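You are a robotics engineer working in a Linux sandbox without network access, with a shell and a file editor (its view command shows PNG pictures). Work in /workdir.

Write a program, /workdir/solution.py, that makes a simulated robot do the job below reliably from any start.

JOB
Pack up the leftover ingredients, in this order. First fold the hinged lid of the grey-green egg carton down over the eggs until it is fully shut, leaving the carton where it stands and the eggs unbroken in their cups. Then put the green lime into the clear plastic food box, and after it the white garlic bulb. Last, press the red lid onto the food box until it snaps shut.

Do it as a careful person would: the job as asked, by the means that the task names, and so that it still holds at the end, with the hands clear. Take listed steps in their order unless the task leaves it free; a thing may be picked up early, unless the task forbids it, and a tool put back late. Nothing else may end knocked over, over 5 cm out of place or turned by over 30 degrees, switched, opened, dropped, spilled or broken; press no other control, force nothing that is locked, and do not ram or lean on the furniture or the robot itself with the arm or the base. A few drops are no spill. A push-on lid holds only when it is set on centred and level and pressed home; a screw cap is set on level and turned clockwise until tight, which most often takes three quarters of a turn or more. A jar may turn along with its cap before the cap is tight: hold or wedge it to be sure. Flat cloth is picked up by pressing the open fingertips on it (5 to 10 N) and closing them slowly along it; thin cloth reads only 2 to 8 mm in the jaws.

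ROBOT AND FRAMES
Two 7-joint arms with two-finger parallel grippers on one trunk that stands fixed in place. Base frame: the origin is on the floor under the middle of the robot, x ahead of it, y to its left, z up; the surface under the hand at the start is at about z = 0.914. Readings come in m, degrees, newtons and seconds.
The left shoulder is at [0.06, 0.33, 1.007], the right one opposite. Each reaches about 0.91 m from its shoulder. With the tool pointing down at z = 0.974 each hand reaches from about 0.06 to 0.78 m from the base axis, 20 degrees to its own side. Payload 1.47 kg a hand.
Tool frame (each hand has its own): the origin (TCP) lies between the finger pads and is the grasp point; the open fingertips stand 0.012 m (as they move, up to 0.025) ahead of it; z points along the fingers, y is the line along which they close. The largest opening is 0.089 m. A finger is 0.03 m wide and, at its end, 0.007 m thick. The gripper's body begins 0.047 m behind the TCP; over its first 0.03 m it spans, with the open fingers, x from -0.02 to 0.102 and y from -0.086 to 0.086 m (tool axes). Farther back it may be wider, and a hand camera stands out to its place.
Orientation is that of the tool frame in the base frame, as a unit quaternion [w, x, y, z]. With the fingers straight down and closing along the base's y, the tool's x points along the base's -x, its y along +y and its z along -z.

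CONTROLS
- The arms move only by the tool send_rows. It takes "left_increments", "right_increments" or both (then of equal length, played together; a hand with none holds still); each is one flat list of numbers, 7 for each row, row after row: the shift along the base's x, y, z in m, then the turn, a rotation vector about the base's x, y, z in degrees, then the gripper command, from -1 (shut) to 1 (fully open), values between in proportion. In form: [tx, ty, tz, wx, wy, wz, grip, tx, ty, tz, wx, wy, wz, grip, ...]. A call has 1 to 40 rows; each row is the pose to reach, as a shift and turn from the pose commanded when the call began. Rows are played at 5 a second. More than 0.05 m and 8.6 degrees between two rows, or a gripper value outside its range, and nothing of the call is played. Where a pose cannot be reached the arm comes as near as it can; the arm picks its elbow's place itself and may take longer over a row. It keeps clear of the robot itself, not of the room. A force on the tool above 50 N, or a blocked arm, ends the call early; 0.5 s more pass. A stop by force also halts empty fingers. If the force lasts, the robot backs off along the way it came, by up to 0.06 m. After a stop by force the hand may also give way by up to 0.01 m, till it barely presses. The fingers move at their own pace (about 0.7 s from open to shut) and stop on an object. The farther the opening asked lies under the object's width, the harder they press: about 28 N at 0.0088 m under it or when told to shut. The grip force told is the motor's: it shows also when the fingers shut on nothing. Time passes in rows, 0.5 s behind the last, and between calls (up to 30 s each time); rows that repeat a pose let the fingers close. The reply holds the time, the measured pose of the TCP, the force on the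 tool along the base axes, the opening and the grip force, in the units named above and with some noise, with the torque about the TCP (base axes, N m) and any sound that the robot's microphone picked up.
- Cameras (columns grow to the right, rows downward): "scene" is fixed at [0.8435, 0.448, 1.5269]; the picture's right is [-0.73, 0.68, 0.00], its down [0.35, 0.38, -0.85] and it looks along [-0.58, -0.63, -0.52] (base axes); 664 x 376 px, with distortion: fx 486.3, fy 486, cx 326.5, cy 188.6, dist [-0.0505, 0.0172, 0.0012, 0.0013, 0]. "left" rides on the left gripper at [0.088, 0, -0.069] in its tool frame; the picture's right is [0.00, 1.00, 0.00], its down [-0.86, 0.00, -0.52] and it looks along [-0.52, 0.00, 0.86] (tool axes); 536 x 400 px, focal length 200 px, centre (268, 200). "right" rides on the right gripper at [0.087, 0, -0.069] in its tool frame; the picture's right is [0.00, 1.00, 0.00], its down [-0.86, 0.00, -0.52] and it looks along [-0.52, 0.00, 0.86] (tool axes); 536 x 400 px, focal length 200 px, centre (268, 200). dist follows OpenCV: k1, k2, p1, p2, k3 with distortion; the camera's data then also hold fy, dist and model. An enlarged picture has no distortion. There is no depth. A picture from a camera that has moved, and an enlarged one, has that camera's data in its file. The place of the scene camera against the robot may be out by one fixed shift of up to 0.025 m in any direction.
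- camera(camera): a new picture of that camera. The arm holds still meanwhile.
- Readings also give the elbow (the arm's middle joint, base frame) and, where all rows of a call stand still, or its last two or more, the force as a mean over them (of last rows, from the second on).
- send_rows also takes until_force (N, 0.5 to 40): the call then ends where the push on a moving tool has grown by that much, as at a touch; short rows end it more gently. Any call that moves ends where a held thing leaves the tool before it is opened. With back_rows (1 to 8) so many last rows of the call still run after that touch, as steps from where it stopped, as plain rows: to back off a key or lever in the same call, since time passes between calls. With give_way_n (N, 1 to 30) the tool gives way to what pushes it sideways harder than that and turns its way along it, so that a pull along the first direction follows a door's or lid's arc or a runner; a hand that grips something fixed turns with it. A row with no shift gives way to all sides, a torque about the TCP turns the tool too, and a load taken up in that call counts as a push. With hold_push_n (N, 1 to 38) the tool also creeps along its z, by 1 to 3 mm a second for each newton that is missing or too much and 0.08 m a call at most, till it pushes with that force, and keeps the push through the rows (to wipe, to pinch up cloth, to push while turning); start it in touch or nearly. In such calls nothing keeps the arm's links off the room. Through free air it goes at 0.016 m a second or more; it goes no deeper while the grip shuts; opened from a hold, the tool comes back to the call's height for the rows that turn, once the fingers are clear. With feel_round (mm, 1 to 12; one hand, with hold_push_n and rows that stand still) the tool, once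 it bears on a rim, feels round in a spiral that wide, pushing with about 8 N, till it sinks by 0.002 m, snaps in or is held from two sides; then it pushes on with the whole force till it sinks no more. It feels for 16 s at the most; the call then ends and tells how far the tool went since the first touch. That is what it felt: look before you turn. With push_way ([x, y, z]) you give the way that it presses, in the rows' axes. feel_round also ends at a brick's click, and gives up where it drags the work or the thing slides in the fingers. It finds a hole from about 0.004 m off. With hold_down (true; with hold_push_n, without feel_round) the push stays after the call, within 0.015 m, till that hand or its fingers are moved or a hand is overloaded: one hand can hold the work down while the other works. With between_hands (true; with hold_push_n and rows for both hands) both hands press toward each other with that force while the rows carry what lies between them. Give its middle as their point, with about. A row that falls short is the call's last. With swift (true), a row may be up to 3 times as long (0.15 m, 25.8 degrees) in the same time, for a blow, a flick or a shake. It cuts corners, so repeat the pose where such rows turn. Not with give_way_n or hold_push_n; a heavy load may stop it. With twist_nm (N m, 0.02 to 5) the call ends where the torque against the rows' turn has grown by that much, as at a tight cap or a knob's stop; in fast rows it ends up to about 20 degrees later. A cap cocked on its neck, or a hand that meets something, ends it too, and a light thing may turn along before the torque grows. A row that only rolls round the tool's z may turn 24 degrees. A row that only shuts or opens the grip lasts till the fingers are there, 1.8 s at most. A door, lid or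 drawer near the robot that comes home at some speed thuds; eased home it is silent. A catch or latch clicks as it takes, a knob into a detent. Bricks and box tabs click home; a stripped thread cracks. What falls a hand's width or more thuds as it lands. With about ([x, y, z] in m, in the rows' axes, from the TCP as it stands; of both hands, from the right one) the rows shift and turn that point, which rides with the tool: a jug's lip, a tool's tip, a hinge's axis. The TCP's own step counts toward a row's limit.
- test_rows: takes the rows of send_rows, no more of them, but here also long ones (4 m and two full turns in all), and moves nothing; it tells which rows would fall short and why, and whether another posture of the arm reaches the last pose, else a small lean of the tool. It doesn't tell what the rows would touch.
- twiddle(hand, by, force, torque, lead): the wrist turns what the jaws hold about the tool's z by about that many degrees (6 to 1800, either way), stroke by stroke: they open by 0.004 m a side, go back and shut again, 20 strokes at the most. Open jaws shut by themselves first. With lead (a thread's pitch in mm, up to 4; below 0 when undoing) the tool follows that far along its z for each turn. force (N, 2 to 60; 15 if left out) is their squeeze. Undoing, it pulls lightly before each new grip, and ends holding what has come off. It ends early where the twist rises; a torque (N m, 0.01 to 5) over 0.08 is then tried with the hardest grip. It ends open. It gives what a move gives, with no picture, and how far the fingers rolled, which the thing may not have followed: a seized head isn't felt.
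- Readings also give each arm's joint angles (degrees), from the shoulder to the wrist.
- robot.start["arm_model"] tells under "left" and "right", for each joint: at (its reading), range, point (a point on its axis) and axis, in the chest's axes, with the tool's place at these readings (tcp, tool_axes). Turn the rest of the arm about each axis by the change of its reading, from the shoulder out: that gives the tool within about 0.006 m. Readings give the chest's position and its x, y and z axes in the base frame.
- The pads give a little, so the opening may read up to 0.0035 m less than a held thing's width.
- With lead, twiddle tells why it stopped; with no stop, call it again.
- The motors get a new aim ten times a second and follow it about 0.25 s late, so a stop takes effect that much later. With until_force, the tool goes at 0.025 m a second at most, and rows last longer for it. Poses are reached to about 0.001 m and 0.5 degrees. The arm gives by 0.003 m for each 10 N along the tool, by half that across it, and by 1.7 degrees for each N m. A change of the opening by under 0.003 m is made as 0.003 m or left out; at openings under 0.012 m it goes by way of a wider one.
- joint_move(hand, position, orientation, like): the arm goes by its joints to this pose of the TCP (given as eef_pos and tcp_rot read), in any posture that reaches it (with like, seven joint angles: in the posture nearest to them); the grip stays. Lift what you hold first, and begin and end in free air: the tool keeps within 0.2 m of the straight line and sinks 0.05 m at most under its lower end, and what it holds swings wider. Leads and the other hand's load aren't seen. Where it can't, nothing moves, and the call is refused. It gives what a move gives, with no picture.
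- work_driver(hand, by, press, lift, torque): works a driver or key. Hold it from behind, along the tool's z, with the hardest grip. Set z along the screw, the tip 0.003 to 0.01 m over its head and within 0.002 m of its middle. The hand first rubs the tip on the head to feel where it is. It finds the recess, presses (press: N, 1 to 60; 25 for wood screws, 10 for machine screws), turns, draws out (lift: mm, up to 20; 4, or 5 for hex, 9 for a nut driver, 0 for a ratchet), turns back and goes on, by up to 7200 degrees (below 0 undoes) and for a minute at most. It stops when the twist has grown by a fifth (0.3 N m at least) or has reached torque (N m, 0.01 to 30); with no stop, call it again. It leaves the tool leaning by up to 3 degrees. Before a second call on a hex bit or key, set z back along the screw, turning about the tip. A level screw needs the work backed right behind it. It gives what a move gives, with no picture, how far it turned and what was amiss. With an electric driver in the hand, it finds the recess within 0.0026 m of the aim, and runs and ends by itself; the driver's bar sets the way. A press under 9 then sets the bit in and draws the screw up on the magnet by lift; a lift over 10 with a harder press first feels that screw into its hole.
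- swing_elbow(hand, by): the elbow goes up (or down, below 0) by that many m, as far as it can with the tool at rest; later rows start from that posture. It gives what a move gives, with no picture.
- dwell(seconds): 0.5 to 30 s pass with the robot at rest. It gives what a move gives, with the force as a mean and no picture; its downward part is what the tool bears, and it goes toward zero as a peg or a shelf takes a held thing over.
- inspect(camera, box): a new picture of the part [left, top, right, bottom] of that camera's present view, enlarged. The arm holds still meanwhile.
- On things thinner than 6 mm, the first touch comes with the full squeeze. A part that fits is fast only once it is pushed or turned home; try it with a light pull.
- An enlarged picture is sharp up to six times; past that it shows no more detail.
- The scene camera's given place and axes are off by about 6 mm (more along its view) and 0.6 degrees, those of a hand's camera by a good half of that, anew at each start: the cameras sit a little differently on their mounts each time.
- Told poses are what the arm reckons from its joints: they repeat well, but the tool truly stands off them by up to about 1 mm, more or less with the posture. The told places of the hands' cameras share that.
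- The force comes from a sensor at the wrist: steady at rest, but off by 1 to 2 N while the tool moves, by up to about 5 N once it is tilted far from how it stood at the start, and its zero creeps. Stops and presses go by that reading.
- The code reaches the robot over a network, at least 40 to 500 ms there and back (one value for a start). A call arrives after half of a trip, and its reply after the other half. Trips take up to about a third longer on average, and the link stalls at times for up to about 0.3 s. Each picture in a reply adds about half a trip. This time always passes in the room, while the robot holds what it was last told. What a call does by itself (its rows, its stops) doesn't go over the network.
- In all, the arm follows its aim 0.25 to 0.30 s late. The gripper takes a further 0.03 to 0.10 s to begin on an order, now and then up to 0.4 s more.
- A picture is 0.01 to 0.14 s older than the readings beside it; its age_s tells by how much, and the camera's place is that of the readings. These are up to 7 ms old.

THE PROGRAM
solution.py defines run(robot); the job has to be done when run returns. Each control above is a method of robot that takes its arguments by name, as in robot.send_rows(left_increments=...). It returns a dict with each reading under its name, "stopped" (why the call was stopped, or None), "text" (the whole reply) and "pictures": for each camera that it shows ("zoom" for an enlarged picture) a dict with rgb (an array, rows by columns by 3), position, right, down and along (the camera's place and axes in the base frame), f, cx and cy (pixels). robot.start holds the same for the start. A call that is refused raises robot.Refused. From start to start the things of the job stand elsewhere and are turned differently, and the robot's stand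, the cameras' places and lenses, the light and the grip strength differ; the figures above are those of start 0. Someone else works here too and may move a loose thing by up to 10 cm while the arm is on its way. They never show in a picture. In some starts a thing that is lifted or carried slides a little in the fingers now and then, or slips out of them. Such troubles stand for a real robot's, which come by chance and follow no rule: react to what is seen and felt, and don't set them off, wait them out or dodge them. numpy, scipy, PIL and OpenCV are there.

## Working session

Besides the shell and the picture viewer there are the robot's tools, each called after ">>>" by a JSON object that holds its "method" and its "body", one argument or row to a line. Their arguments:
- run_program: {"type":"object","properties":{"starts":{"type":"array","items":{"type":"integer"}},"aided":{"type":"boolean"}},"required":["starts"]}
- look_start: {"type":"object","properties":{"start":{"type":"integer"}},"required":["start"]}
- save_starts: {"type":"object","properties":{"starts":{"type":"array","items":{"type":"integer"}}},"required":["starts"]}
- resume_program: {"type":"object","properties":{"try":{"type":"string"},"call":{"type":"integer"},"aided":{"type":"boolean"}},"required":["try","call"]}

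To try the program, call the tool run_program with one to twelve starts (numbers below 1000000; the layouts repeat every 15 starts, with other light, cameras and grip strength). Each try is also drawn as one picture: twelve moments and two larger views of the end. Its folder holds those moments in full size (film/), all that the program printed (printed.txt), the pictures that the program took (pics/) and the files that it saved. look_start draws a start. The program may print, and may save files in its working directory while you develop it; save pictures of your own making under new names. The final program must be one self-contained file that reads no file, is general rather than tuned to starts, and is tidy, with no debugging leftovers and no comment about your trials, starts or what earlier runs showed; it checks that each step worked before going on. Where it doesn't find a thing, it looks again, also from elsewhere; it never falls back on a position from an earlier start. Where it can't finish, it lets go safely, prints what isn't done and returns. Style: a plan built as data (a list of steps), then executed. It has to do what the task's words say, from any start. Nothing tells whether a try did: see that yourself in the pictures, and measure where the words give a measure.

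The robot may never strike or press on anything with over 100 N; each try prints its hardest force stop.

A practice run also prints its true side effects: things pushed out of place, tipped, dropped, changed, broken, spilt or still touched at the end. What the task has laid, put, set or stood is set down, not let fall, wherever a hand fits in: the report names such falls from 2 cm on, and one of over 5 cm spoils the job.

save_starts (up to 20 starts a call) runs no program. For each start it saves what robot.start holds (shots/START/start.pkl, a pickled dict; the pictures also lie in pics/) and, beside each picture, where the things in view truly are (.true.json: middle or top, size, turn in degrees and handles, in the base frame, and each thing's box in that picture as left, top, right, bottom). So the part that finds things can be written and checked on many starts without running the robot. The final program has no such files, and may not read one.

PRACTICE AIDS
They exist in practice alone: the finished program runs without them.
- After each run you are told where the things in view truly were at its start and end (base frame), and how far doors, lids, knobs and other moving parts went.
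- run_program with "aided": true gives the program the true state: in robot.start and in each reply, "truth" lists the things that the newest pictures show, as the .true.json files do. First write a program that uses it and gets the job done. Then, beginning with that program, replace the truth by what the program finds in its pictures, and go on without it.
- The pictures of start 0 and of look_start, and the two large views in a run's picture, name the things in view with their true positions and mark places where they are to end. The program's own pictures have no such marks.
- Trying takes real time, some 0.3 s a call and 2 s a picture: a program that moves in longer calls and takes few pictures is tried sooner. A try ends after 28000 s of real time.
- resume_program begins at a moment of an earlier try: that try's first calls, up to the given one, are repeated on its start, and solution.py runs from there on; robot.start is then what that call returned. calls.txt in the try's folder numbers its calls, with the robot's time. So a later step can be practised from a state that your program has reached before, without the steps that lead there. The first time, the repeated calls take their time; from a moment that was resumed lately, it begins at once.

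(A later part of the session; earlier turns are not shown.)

View /tmp/a.png

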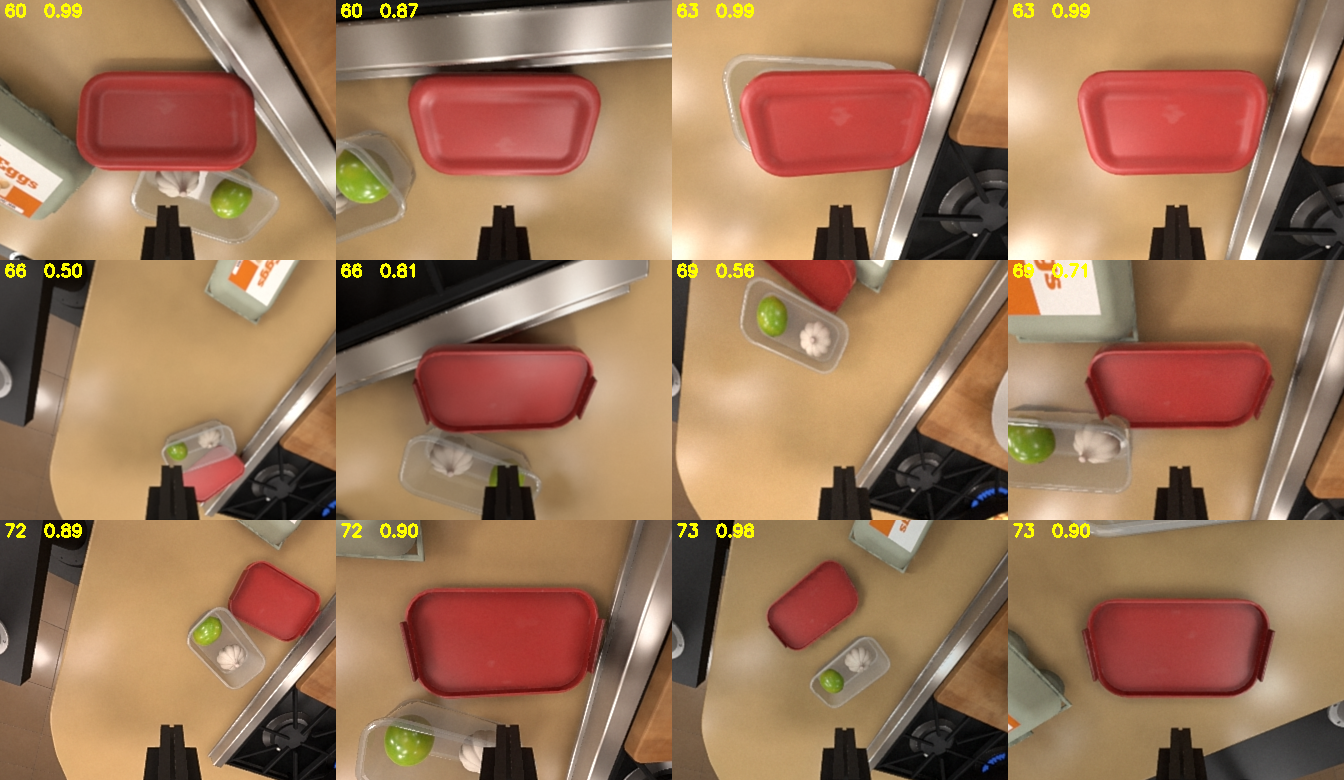

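```bash
cd /workdir; ls; ls runs | tail -5; cat dev/build.sh; wc -l dev/p_*.py; cat dev/p_job.py
```

```text
dev
pics
runs
shots
solution.py
start0
022_start69
022_start70
022_start72
022_start73
022_start74
#!/bin/bash
cd /workdir/dev; cat p_geom.py p_vision.py p_arm.py p_job.py > ../solution.py
[ -n "$1" ] && cat p_debug.py >> ../solution.py
[ "$1" = fault ] && { echo "SEED=$2; FAULTS=$3" >> ../solution.py; cat p_fault.py >> ../solution.py; }
python3 -c "import ast;ast.parse(open('/workdir/solution.py').read())" && wc -l ../solution.py
  135 dev/p_arm.py
   41 dev/p_debug.py
   29 dev/p_fault.py
  102 dev/p_geom.py
  408 dev/p_job.py
  324 dev/p_vision.py
 1039 total


# ---------------------------------------------------------------- the job

CARTON_SURVEY = [(0.45, 0.20), (0.45, 0.00), (0.45, 0.40)]
OVER_CARTON_Z = 1.13
LEFT_REST = Pose(np.array([0.3, 0.42, 1.2]), pointing_down(200))

SURVEY = [((0.50, -0.12), 90), ((0.50, -0.36), 90), ((0.50, -0.20), -90), ((0.45, 0.08), 110), ((0.45, -0.55), 90)]
WORKTOP = (0.5, -0.2), (0.33, 0.5)

FRUIT_WAIST = 0.021
FRUIT_IN_TOOL = fingertip(0.05) - [0, 0, 0.010]
OVER_RIM = BOX_RIM + 0.018

LID_GRIPS = [Pose(np.array([along, side * 0.0423, 0.0381]), pointing_down(yaw))
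             for along in (0, 0.02, -0.02, 0.035, -0.035) for side in (1, -1) for yaw in (0, 180)]
LID_TOP = 0.0125
HOOK_TILT = 20


def both_ways(pose):
    return [pose, pose.nudged([0, 0, 0], [0, 0, np.pi])]


def hooking(box, grip, tilt, inward, lift):
    """The hand's pose with the lid's skirt, on the held side, that far in from the box's rim and above it."""
    side = np.sign(grip.pos[1])
    lid = Pose.putting([0, side * 0.0457, 0], [0, side * (0.045 - inward), BOX_RIM + lift], turn([-side, 0, 0], tilt))
    return box @ lid @ grip


def sits_on_box(lid):
    return abs(lid.pos[2] - COUNTER_Z - LID_SEAT) < 0.0045 and lid.tilt < 4


class Job:
    def __init__(self, robot):
        self.left, self.right = Arm(robot, "left"), Arm(robot, "right")
        self.carton = None
        self.places = {}
        self.lid_rest = None
        self.carried, self.put_back = None, []
        self.blocked_yaws = []

    # ---- finding things

    def recognise(self, view, thing, middle, span):
        if thing is LID:
            return lid_in(view, middle, span)
        taken = [self.carton] + ([self.places[BOX]] if thing is not BOX and BOX in self.places else [])
        return search(view, thing, middle, span, taken=taken)

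    def guesses(self, thing):
        """Where the thing may be: where it was last, then where wide views from several places show it."""
        if thing in self.places:
            yield self.places.pop(thing)
        for spot, twist in SURVEY:
            target = at_height(spot, COUNTER_Z)
            view = self.right.look_at(target, 0.42, [self.right.outward(target) + twist])
            for other in (BOX, LID, LIME, GARLIC):
                if other not in self.places and (fit := self.recognise(view, other, *WORKTOP)).share > 0.4:
                    self.places[other] = fit.pose
            if thing in self.places:
                yield self.places.pop(thing)

    def locate(self, thing):
        """Find the thing and measure it from straight above. Returns its pose and that view."""
        for guess in self.guesses(thing):
            for _ in range(3):
                view = self.right.look_at(guess.pos + thing.shape.height * UP, 0.19, [guess.yaw + 90, guess.yaw - 90])
                fit = self.recognise(view, thing, guess.pos, (0.15, 0.15))
                centred = fit.share > 0.5 and apart(fit.pose, guess) < 0.03
                if centred:
                    self.places[thing] = fit.pose
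                    return fit.pose, view
                if fit.share < 0.4:
                    break
                guess = fit.pose
        raise Setback(f"the {thing.name} is not in sight")

    def still_there(self, view, thing, share):
        """Whether a view from close by bears out where the thing was measured."""
        fit = settle(view, thing, self.places[thing])
        return fit.share > share and apart(fit.pose, self.places[thing]) < 0.007

    def look_into_box(self):
        box, view = self.locate(BOX)
        return contents(view, box)

    # ---- the carton

    def find_carton(self):
        arm = self.left
        for spot in ([self.carton.pos] if self.carton else []) + CARTON_SURVEY:
            target = at_height(spot, COUNTER_Z + 0.05)
            wide = arm.look_at(target, 0.32, [arm.outward(target) - 110], OVER_CARTON_Z)
            if found := carton_in([wide], target, (0.25, 0.25)):
                target = found[0].pos + 0.05 * UP
                close = arm.look_at(target, 0.26, [arm.outward(target) - 20], OVER_CARTON_Z)
                if found := carton_in([wide, close], target, (0.1, 0.1)):
                    self.carton = found[0]
                    return found
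        raise Setback("the egg carton is not in sight")

    def shut_carton(self):
        """Sweep the lid over from behind with the shut fingertips, along its arc, and pat it home."""
        arm = self.left
        carton, angle = self.find_carton()
        stands_open = angle > 20
        rot = arm.easiest(Pose(carton.pos, pointing_down(carton.yaw + yaw)) for yaw in (90, -90)).rot

        def tip_at(lid_angle, above, lift=0.0):
            point = on_carton_lid(lid_angle, (0, 0.085 if stands_open else 0.053, CARTON_LID_DEPTH + above))
            return arm.within_reach(fingertip(0), carton.to_base(point) + lift * UP, rot)

        arm.heard = ""
        if stands_open:
            arm.travel(tip_at(angle + 12, 0.02, lift=0.065), arm.pose.pos[2], opening=0)
            found = carton_in([arm.look()], carton.pos, (0.1, 0.1), near=(carton, angle))
            if not found or apart(found[0], carton) > 0.018:
                raise Setback("the egg carton has been moved")
            arm.go(tip_at(angle + 12, 0.02), pace=0.01, until_force=4)
            arm.move(*[tip_at(a, 0.014) for a in np.arange(angle + 3, 9, -3)], until_force=8)
        arm.go(tip_at(8, 0.004), opening=0)
        touched = arm.feel(arm.pose.raised(-0.025), 4)
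        if touched and "click" not in arm.heard:
            arm.push(12)
        top = arm.pose.to_base(fingertip(0))[2] - COUNTER_Z
        view = arm.look_at(carton.pos + 0.05 * UP, 0.26, [arm.outward(carton.pos) - 20], OVER_CARTON_Z)
        found = carton_in([view], carton.pos, (0.1, 0.1), near=(carton, 0))
        if not (touched and abs(top - CARTON_TOP) < 0.004 and found and found[1] < 40):
            raise Setback("the carton's lid is not fully down")
        arm.travel(LEFT_REST, OVER_CARTON_Z, opening=FULL_GAP)

    # ---- the fruit

    def calibrate_camera(self):
        """The lid's crisp outline, seen from three sides, shows how the right hand's camera is mounted."""
        arm = self.right
        lid, _ = self.locate(LID)
        views = [arm.look_at(lid.pos + LID_TOP * UP, height, [arm.outward(lid.pos) + twist], 1.02)
                 for height, twist in ((0.26, 90), (0.17, 0), (0.20, -90))]
        mount, misfit = calibrate(views, standing(*lid.pos[:2], lid.yaw))
        if misfit > 0.0008:
            raise Setback("the views of the lid do not agree")
        arm.mount = mount

    def pack(self, fruit):
        inside = self.look_into_box()
        if fruit not in inside:
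            end = self.free_end(inside)
            self.pick_fruit(fruit)
            self.put_fruit(end)
            if fruit not in self.look_into_box():
                raise Setback(f"the {fruit.name} does not show in the box")

    def free_end(self, inside):
        """The way from the box's middle to the end that takes the next fruit; a lime in the way is nudged aside."""
        arm, box = self.right, self.places[BOX]
        if LIME not in inside:
            return min((heading(box.yaw), -heading(box.yaw)), key=lambda way: way @ (box.pos - arm.shoulder))
        lime = inside[LIME]
        side, half = np.copysign(1, lime.pos[0]), LIME.shape.reach(lime.yaw)
        if abs(lime.pos[0]) < half:
            def tip_at(along):
                place = box.to_base([side * along, lime.pos[1], BOX_FLOOR + 0.018])
                return arm.easiest(arm.within_reach(fingertip(0), place, pointing_down(box.yaw + yaw), 0.07)
                                   for yaw in (90, -90))

            behind = tip_at(abs(lime.pos[0]) - half - 0.018)
            arm.travel(behind.raised(0.06), CRUISE_Z, opening=0)
            arm.go(behind, pace=0.005, until_force=3)
            arm.feel(tip_at(BOX_INSIDE[0] - 2 * half - 0.016), 3, pace=0.002)
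            arm.go(behind, behind.raised(0.06), pace=0.01)
            raise Setback("the lime lay in the garlic's way")
        return -side * heading(box.yaw)

    def pick_fruit(self, fruit):
        arm = self.right
        place, view = self.locate(fruit)
        room = room_round(view, place)

        def option(yaw):
            opening = 2 * fruit.shape.reach(yaw + 90 - place.yaw) + 0.018
            pose = arm.within_reach(FRUIT_IN_TOOL, place.pos + FRUIT_WAIST * UP, pointing_down(yaw), OVER_RIM)
            beside = [(yaw + side + spread) // 5 % 72 for side in (90, 270) for spread in range(-20, 21, 5)]
            margin = room[beside].min() - opening / 2 - 0.012
            cost = (1500 * max(0, 0.004 - margin) + 300 * max(0, 0.022 - margin) + 1000 * opening
                    + (arm.twist(pose) / 90) ** 6 + 8 * sum(abs(wrap(yaw - old, 180)) < 15 for old in self.blocked_yaws))
            return cost, yaw, opening, pose

        _, yaw, opening, grasp = min(option(yaw) for yaw in range(0, 360, 5))
        arm.travel(grasp.raised(0.06), CRUISE_Z, opening=opening)
        if not self.still_there(arm.look(), fruit, 0.35):
            raise Setback(f"the {fruit.name} has been moved")
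        if arm.feel(grasp, 3, pace=0.006) and apart(arm.pose, grasp) > 0.005:
            self.blocked_yaws.append(yaw)
            raise Setback(f"a finger met something beside the {fruit.name}")
        arm.set_jaws(0)
        self.carried, self.put_back, self.blocked_yaws = fruit, [arm.pose], []
        if not 0.038 < arm.gap < 0.066:
            raise Setback(f"the {fruit.name} is not in the jaws")
        arm.go(grasp.raised(OVER_RIM), pace=0.012)

    def put_fruit(self, end):
        """Set the fruit down at that end of the box, the hand leaning inward to keep clear of the rim."""
        arm = self.right
        box = self.places[BOX]
        spot = box.pos + (0.058 - arm.gap / 2) * end + (BOX_FLOOR + FRUIT_WAIST) * UP
        lean = turn(np.cross(end, UP), 10)
        goal = arm.easiest(arm.within_reach(FRUIT_IN_TOOL, spot, lean * pointing_down(box.yaw + yaw), OVER_RIM)
                           for yaw in (90, -90))
        hover = goal.raised(OVER_RIM - BOX_FLOOR)
        arm.go(hover, pace=0.025)
        if not self.still_there(arm.look(), BOX, 0.25):
            raise Setback("the food box has been moved")
        if not arm.feel(goal.raised(0.008), 3, pace=0.005):
            arm.feel(goal.raised(-0.008), 2)
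        if not arm.holding or arm.pose.pos[2] > goal.pos[2] + 0.014:
            raise Setback("the fruit did not get to the bottom of the box")
        arm.set_jaws(arm.gap + 0.008)
        self.carried = None
        arm.go(hover, pace=0.008)

    # ---- the lid

    def close_box(self):
        lid, view = self.locate(LID)
        if lid.tilt > 35:
            self.lay_lid_flat(lid)
            raise Setback("the lid leaned on the box")
        if not sits_on_box(lid):
            self.right.heard = ""
            box, grip = self.pinch_lid(lid, view)
            self.hook_lid(box, grip)
            lid, _ = self.locate(LID)
            if not sits_on_box(lid):
                raise Setback("the lid does not sit level on the box")
        self.press_lid(lid)
        if not sits_on_box(self.locate(LID)[0]):
            raise Setback("the lid has come up again")

    def lay_lid_flat(self, lid):
        """Push a lid that leans on the box along it, toward the open worktop, until it comes clear."""
        arm = self.right
        facing = bearing(lid.rot.apply(UP))
        way = max((heading(facing + 90), heading(facing - 90)), key=lambda way: way[:2] @ (WORKTOP[0] - lid.pos[:2]))

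        def tip_at(along, yaw):
            place = at_height(lid.pos + 0.015 * heading(facing) + along * way, COUNTER_Z + 0.03)
            return arm.within_reach(fingertip(0), place, pointing_down(facing + yaw), 0.08)

        start, end = min(((tip_at(-0.11, yaw), tip_at(0.07, yaw)) for yaw in (0, 180)),
                         key=lambda stroke: abs(arm.twist(stroke[0])))
        arm.travel(start.raised(0.08), CRUISE_Z, opening=0)
        if arm.feel(start, 3, pace=0.005):
            arm.go(arm.pose.raised(0.005))
        arm.feel(end, 6, pace=0.005)
        self.places[LID] = standing(*(lid.pos + 0.15 * way)[:2], lid.yaw)

    def choose_grip(self, lid, view):
        """Where on its rim to pinch the lid, and which way round to take the box, for an easy pick and hook."""
        arm, bare = self.right, view.bare_counter()

        def cost(box, grip):
            pinch, hook = lid @ grip, [hooking(box, grip, tilt, 0.004, 0.01) for tilt in (0, HOOK_TILT)]
            beside = grid_round((grip.pos[0], 1.7 * grip.pos[1]), (0.02, 0.012), 0.004, 0)
            crowded = 1 - np.nan_to_num(view.read(bare, lid.to_base(beside)[None])).mean()
            strain = sum((arm.twist(pose) / 100) ** 8 + 1e5 * max(0, arm.stretch(pose) - WRIST_REACH) ** 2
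                         for pose in (pinch, *hook))
            toward_back = -np.sign(grip.pos[1]) * box.rot.apply([0, 1, 0])[0]
            return strain + 30 * crowded + 300 * abs(grip.pos[0]) + 2 * toward_back - 1000 * pinch.pos[2]

        return min(product(both_ways(self.places[BOX]), LID_GRIPS), key=lambda choice: cost(*choice))

    def grip_shown(self, view, grip):
        """The grip as the view shows it; the given one unless the lid has slid in the jaws."""
        expected = self.right.pose @ grip.inverse()
        fit = settle(view, LID, expected, FREE, (0.02, 0.012, 0.008, 0.004, 0.002))
        if fit.share < 0.45 or not self.right.holding:
            raise Setback("the lid is not in the jaws")
        slid = apart(fit.pose, expected) > 0.0032 or (fit.pose.rot * expected.rot.inv()).magnitude() > np.radians(5)
        return fit.pose.inverse() @ self.right.pose if slid else grip

    def pinch_lid(self, lid, view):
        """The lid is wider than the jaws open, so it is taken by the raised rim of a long side."""
        arm = self.right
        if lid.tilt < 1 and lid.pos[2] < COUNTER_Z + 0.001:
            self.lid_rest = lid
            self.look_into_box()
        box, grip = self.choose_grip(lid, view)
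        pinch = arm.within_reach(fingertip(0.03), (lid @ grip).to_base(fingertip(0.03)), (lid @ grip).rot)
        arm.travel(pinch.nudged([0, 0, -0.025]), CRUISE_Z, opening=0.03)
        if not self.still_there(arm.look(), LID, 0.4):
            raise Setback("the lid has been moved")
        if not arm.feel(pinch.nudged([0, 0, -0.006]), 3, pace=0.004):
            arm.feel(pinch.nudged([0, 0, 0.003]), 2)
        arm.set_jaws(0)
        self.carried, self.put_back = LID, [rest @ grip for rest in both_ways(self.lid_rest or lid)]
        if not 0.009 < arm.gap < 0.015:
            raise Setback("the lid's rim is not in the jaws")
        lowest = lid.to_base(LID.shape.points[0])[:, 2].min()
        arm.go(arm.pose.raised(COUNTER_Z + OVER_RIM + 0.008 - lowest), pace=0.01)
        if self.grip_shown(arm.look(), grip) is not grip:
            raise Setback("the lid has slid in the jaws")
        return box, grip

    def hook_lid(self, box, grip):
        """The lid fits too closely to be set straight down: hook its skirt against the rim and swing it level."""
        arm = self.right
        arm.go(hooking(box, grip, HOOK_TILT, 0.005, 0.026), pace=0.025)
        view = arm.look()
        at = partial(hooking, box, self.grip_shown(view, grip))
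        if not self.still_there(view, BOX, 0.15):
            raise Setback("the food box has been moved")
        arm.go(at(HOOK_TILT, -0.007, 0.012), pace=0.008)
        arm.go(at(HOOK_TILT, -0.007, -0.005), pace=0.002, until_force=3)
        arm.feel(at(HOOK_TILT, 0.003, -0.005), 4)
        inward = 0.003 - apart(arm.pose, at(HOOK_TILT, 0.003, -0.005)) if arm.reply["stopped"] else 0.003
        arm.move(*[at(HOOK_TILT * (1 - s), inward + 0.001 * s, -0.005 + 0.001 * s) for s in np.linspace(0, 1, 13)[1:]])
        touched = arm.holding and arm.feel(arm.pose.raised(-0.01), 3)
        if not touched or arm.pose.pos[2] > at(0, 0, -0.005).pos[2]:
            raise Setback("the lid did not slip over the rim")
        arm.set_jaws(0.024)
        self.carried, self.places[LID] = None, box.raised(LID_SEAT)
        arm.go(arm.pose.raised(0.03), pace=0.008)

    def press_lid(self, lid):
        """Press on the middle with the shut fingertips, harder and harder, until the snap is heard."""
        arm = self.right
        middle = at_height(lid.pos, COUNTER_Z + LID_SEAT + LID_TOP)
        goal = arm.easiest(arm.within_reach(fingertip(0), middle, pointing_down(lid.yaw + yaw), 0.02) for yaw in (90, -90))
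        arm.go(goal.raised(0.02), opening=0)
        if not self.still_there(arm.look(), LID, 0.35):
            raise Setback("the food box has been moved")
        if not arm.feel(goal.raised(-0.007), 3):
            raise Setback("the fingers did not meet the lid")
        for force in (12, 20, 28, 38, 38):
            if "snap" not in arm.heard:
                arm.push(force)
        arm.go(goal.raised(0.02), pace=0.005)
        if "snap" not in arm.heard:
            raise Setback("the lid did not snap")

    # ---- getting clear

    def put_down(self):
        """Set what the right hand holds down where it came from."""
        arm = self.right
        rest = arm.easiest(self.put_back)
        if np.linalg.norm((arm.pose.pos - rest.pos)[:2]) > 0.01:
            over = rest.raised(OVER_RIM + 0.008)
            arm.move(arm.pose.raised(max(0, over.pos[2] - arm.pose.pos[2])), over, pace=0.02)
        if arm.holding:
            if arm.pose.pos[2] < rest.pos[2] + 0.015 or not arm.feel(rest.raised(0.015), 3, pace=0.005):
                arm.feel(rest.raised(-0.005), 2)
            arm.set_jaws(arm.gap + 0.014)

    def let_go(self):
        """Empty the hands and lift them off the work. What was carried is looked for under the hand next."""
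        if self.carried:
            if self.right.holding:
                self.put_down()
            self.places[self.carried] = standing(*self.right.pose.pos[:2], self.right.pose.yaw)
            self.carried = None
        for arm, clear_z in ((self.right, CRUISE_Z), (self.left, OVER_CARTON_Z)):
            if arm.pose.pos[2] < clear_z:
                arm.move(arm.pose.raised(clear_z - arm.pose.pos[2]), pace=0.01)


@dataclass
class Step:
    """`act` does the step from a fresh look and raises Setback unless it has seen or felt it succeed."""
    goal: str
    act: Callable
    attempts: int = 8


PLAN = [
    Step("fold the egg carton shut", Job.shut_carton),
    Step("calibrate the right hand's camera", Job.calibrate_camera),
    Step("put the lime into the food box", partial(Job.pack, fruit=LIME)),
    Step("put the garlic bulb into the food box", partial(Job.pack, fruit=GARLIC)),
    Step("press the red lid onto the food box", Job.close_box, attempts=12),
]


def attempt(robot, job, goal, act):
    try:
        act(job)
        return True
    except (Setback, robot.Refused) as trouble:
        print(f"{goal}: {trouble}")
        return False


def run(robot):
    job = Job(robot)
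    for index, step in enumerate(PLAN):
        for _ in range(step.attempts):
            if attempt(robot, job, step.goal, step.act):
                break
            attempt(robot, job, "let go", Job.let_go)
        else:
            print("Not done:", "; ".join(left.goal for left in PLAN[index:]))
            return
    print("All done.")
```

```bash
cd /workdir; cat dev/p_geom.py dev/p_arm.py
```

```text
"""Shut the egg carton, pack the lime and the garlic into the food box and snap its lid on.

The left hand folds the carton shut; the right hand does the rest. Things are found by fitting
their outlines to pictures of the hand cameras, and every contact is made by feel.
"""
from dataclasses import dataclass
from functools import partial
from itertools import product
from typing import Callable

import cv2
import numpy as np
from scipy.optimize import least_squares, minimize
from scipy.spatial.transform import Rotation

UP = np.array([0.0, 0.0, 1.0])
COUNTER_Z = 0.914


class Setback(Exception):
    """An attempt went wrong in a way that a fresh look and another attempt may put right."""


# ---------------------------------------------------------------- geometry

def wrap(angle, period=360.0):
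    return (angle + period / 2) % period - period / 2


def heading(yaw):
    return np.array([np.cos(np.radians(yaw)), np.sin(np.radians(yaw)), 0.0])


def bearing(vector):
    return np.degrees(np.arctan2(vector[1], vector[0]))


def turn(axis, degrees):
    return Rotation.from_rotvec(np.asarray(axis) * degrees, degrees=True)


def at_height(point, z):
    return np.array([point[0], point[1], z])


def pointing_down(yaw):
    """Fingers down; the camera looks toward heading(yaw), the jaws close across that."""
    return turn(UP, yaw) * Rotation.from_quat([0, 1, 0, 0])


def yaw_and_lean(rot):
    """Split a tool orientation so that rot = lean * pointing_down(yaw); lean is a rotation vector."""
    axis = np.cross(-UP, rot.apply(UP))
    sine = np.linalg.norm(axis)
    lean = axis * np.arctan2(sine, -rot.apply(UP)[2]) / max(sine, 1e-9)
    return bearing((Rotation.from_rotvec(-lean) * rot).apply([-1, 0, 0])), lean


@dataclass
class Pose:
    pos: np.ndarray
    rot: Rotation

    @staticmethod
    def putting(own_point, place, rot):
        """The pose with this orientation that brings a point of its own frame to a place."""
        return Pose(np.asarray(place) - rot.apply(own_point), rot)

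    def raised(self, height):
        return Pose(self.pos + height * UP, self.rot)

    def nudged(self, shift, radians=(0, 0, 0)):
        """This pose, shifted along and turned about its own axes."""
        return self @ Pose(np.asarray(shift, float), Rotation.from_rotvec(radians))

    def to_own(self, point):
        return self.rot.inv().apply(np.asarray(point) - self.pos)

    def to_base(self, own_point):
        return self.pos + self.rot.apply(own_point)

    def __matmul__(self, other):
        return Pose(self.to_base(other.pos), self.rot * other.rot)

    def inverse(self):
        return Pose(self.to_own(np.zeros(3)), self.rot.inv())

    @property
    def yaw(self):
        return bearing(self.rot.apply([1, 0, 0]))

    @property
    def tilt(self):
        return np.degrees(np.arccos(min(1.0, abs(self.rot.apply(UP)[2]))))


def standing(x, y, yaw, z=COUNTER_Z):
    return Pose(np.array([x, y, z]), turn(UP, yaw))


def apart(one, other):
    return np.linalg.norm(one.pos - other.pos)


# ---------------------------------------------------------------- arms

CRUISE_Z = 1.05
FULL_GAP = 0.089
CAMERA_IN_TOOL = np.array([0.087, 0.0, -0.069])
WRIST_BEHIND_TCP, WRIST_OFFSET, WRIST_REACH = 0.247, 0.076, 0.625


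def fingertip(gap):
    """The point between the fingertips in the tool frame; they swing forward as they close."""
    return np.array([0.0, 0.0, np.sqrt(0.055 ** 2 - (gap / 2 - 0.009) ** 2) - 0.030])


class Arm:
    def __init__(self, robot, name):
        self.robot, self.name = robot, name
        self.side = 1 if name == "left" else -1
        self.shoulder = np.array(robot.start["chest position"]) + robot.start["arm_model"][name]["point"][0]
        self.reply = robot.start
        self.opening = FULL_GAP
        self.heard = ""
        self.mount = np.zeros(6)
        self.tan = View(robot.start["pictures"][name], self.mount).tan

    @property
    def pose(self):
        w, x, y, z = self.reply[f"{self.name}_tcp_rot"]
        return Pose(np.array(self.reply[f"{self.name}_eef_pos"]), Rotation.from_quat([x, y, z, w]))

    @property
    def gap(self):
        return self.reply[f"{self.name}_finger_gap"]

    @property
    def holding(self):
        return self.opening == 0 and self.gap > 0.005

    def _take(self, reply):
        self.reply = {**self.reply, **reply}
        self.heard += "".join(line for line in reply["text"].splitlines() if line.startswith("heard"))

    def to_wrist(self, pose):
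        return pose.to_base([0, 0, -WRIST_BEHIND_TCP]) - self.shoulder

    def twist(self, pose):
        """How far the last joint stands from the middle of its range at a pose, with the elbow up."""
        return wrap(yaw_and_lean(pose.rot)[0] - bearing(self.to_wrist(pose)) - 180)

    def stretch(self, pose):
        """Distance from the shoulder to the wrist joint at a pose."""
        x, y, z = pose.rot.inv().apply(self.to_wrist(pose))
        return np.hypot(np.hypot(x, y) - WRIST_OFFSET, z)

    def within_reach(self, tool_point, place, rot, headroom=0.0):
        """Like Pose.putting, but leaning back about the place as far as the arm's length demands."""
        across = heading(bearing(np.asarray(place) - self.shoulder) - 90)
        for lean in range(0, 50):
            pose = Pose.putting(tool_point, place, turn(across, lean) * rot)
            if self.stretch(pose.raised(headroom)) <= WRIST_REACH:
                return pose
        raise Setback("the place is out of reach")

    def easiest(self, poses):
        return min(poses, key=lambda pose: abs(self.twist(pose)))

    def _between(self, start, twist, goal, pace):
        """Poses from start to goal, turning the way round that keeps the last joint in its range."""
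        (yaw, lean), (goal_yaw, goal_lean) = yaw_and_lean(start.rot), yaw_and_lean(goal.rot)
        rough = self.twist(goal) - twist + wrap(bearing(self.to_wrist(goal)) - bearing(self.to_wrist(start)))
        sweep = rough + wrap(goal_yaw - yaw - rough)
        angle = np.hypot(sweep, np.degrees(np.linalg.norm(goal_lean - lean)))
        count = max(1, int(np.ceil(max(np.linalg.norm(goal.pos - start.pos) / pace, angle / 7.5))))
        return [Pose(start.pos + s * (goal.pos - start.pos),
                     Rotation.from_rotvec(lean + s * (goal_lean - lean)) * pointing_down(yaw + s * sweep))
                for s in np.arange(1, count + 1) / count]

    def move(self, *goals, pace=0.04, opening=None, **options):
        """Go through the goals at `pace` metres a row. Returns why the arm stopped early, or None."""
        if opening is not None:
            self.opening = opening
        grip = float(np.clip(2 * self.opening / FULL_GAP - 1, -1, 1))
        last, twist, poses = self.pose, self.side * self.reply[f"{self.name}_joint angles"][6], []
        for goal in goals:
            poses += self._between(last, twist, goal, pace)
            last, twist = goal, self.twist(goal)
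        for part in np.array_split(np.arange(len(poses)), -(-len(poses) // 40)):
            here = self.pose
            rows = [[*(poses[i].pos - here.pos), *(poses[i].rot * here.rot.inv()).as_rotvec(degrees=True), grip]
                    for i in part]
            self._take(self.robot.send_rows(**{f"{self.name}_increments": np.ravel(rows).tolist()}, **options))
            if self.reply["stopped"]:
                return self.reply["stopped"]
        return None

    def go(self, *goals, **options):
        """A move that must not meet anything and must arrive."""
        stopped = self.move(*goals, **options)
        for _ in range(3):
            if not stopped and np.linalg.norm(self.pose.pos - goals[-1].pos) > 0.002:
                stopped = self.move(goals[-1], **options)
        if stopped or np.linalg.norm(self.pose.pos - goals[-1].pos) > 0.006:
            raise Setback(f"the {self.name} hand did not get through: {stopped or 'it fell short'}")

    def feel(self, goal, force, pace=0.001):
        """Creep toward the goal; tell whether the tool met something on the way."""
        return self.move(goal, pace=pace, until_force=force) is not None

    def push(self, force):
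        self.move(*[self.pose] * 14, hold_push_n=force)

    def set_jaws(self, opening):
        self.move(self.pose, opening=opening)

    def travel(self, goal, clear_z, pace=0.04, opening=None):
        """Rise to `clear_z` at least, cross over, and come down on the goal from above."""
        if self.pose.pos[2] < clear_z - 0.002:
            self.go(self.pose.raised(clear_z - self.pose.pos[2]), pace=pace / 2)
        ways = [goal.raised(clear_z - goal.pos[2])] if goal.pos[2] < clear_z - 0.002 else []
        self.go(*ways, goal, pace=pace, opening=opening)

    def outward(self, target):
        """The yaw at which the last joint is in the middle of its range over the target."""
        return bearing(np.asarray(target) - self.shoulder) + 180

    def look(self):
        self._take(self.robot.camera(camera=self.name))
        return View(self.reply["pictures"][self.name], self.mount, self.tan)

    def look_at(self, target, height, yaws, clear_z=CRUISE_Z):
        """Take a picture from that height over the target, at the easiest of the yaws."""
        clear_of_fingers = CAMERA_IN_TOOL + height * np.array([-0.3, 0.0, 1.0])
        self.travel(self.easiest(self.within_reach(clear_of_fingers, target, pointing_down(yaw)) for yaw in yaws), clear_z)
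        return self.look()
```

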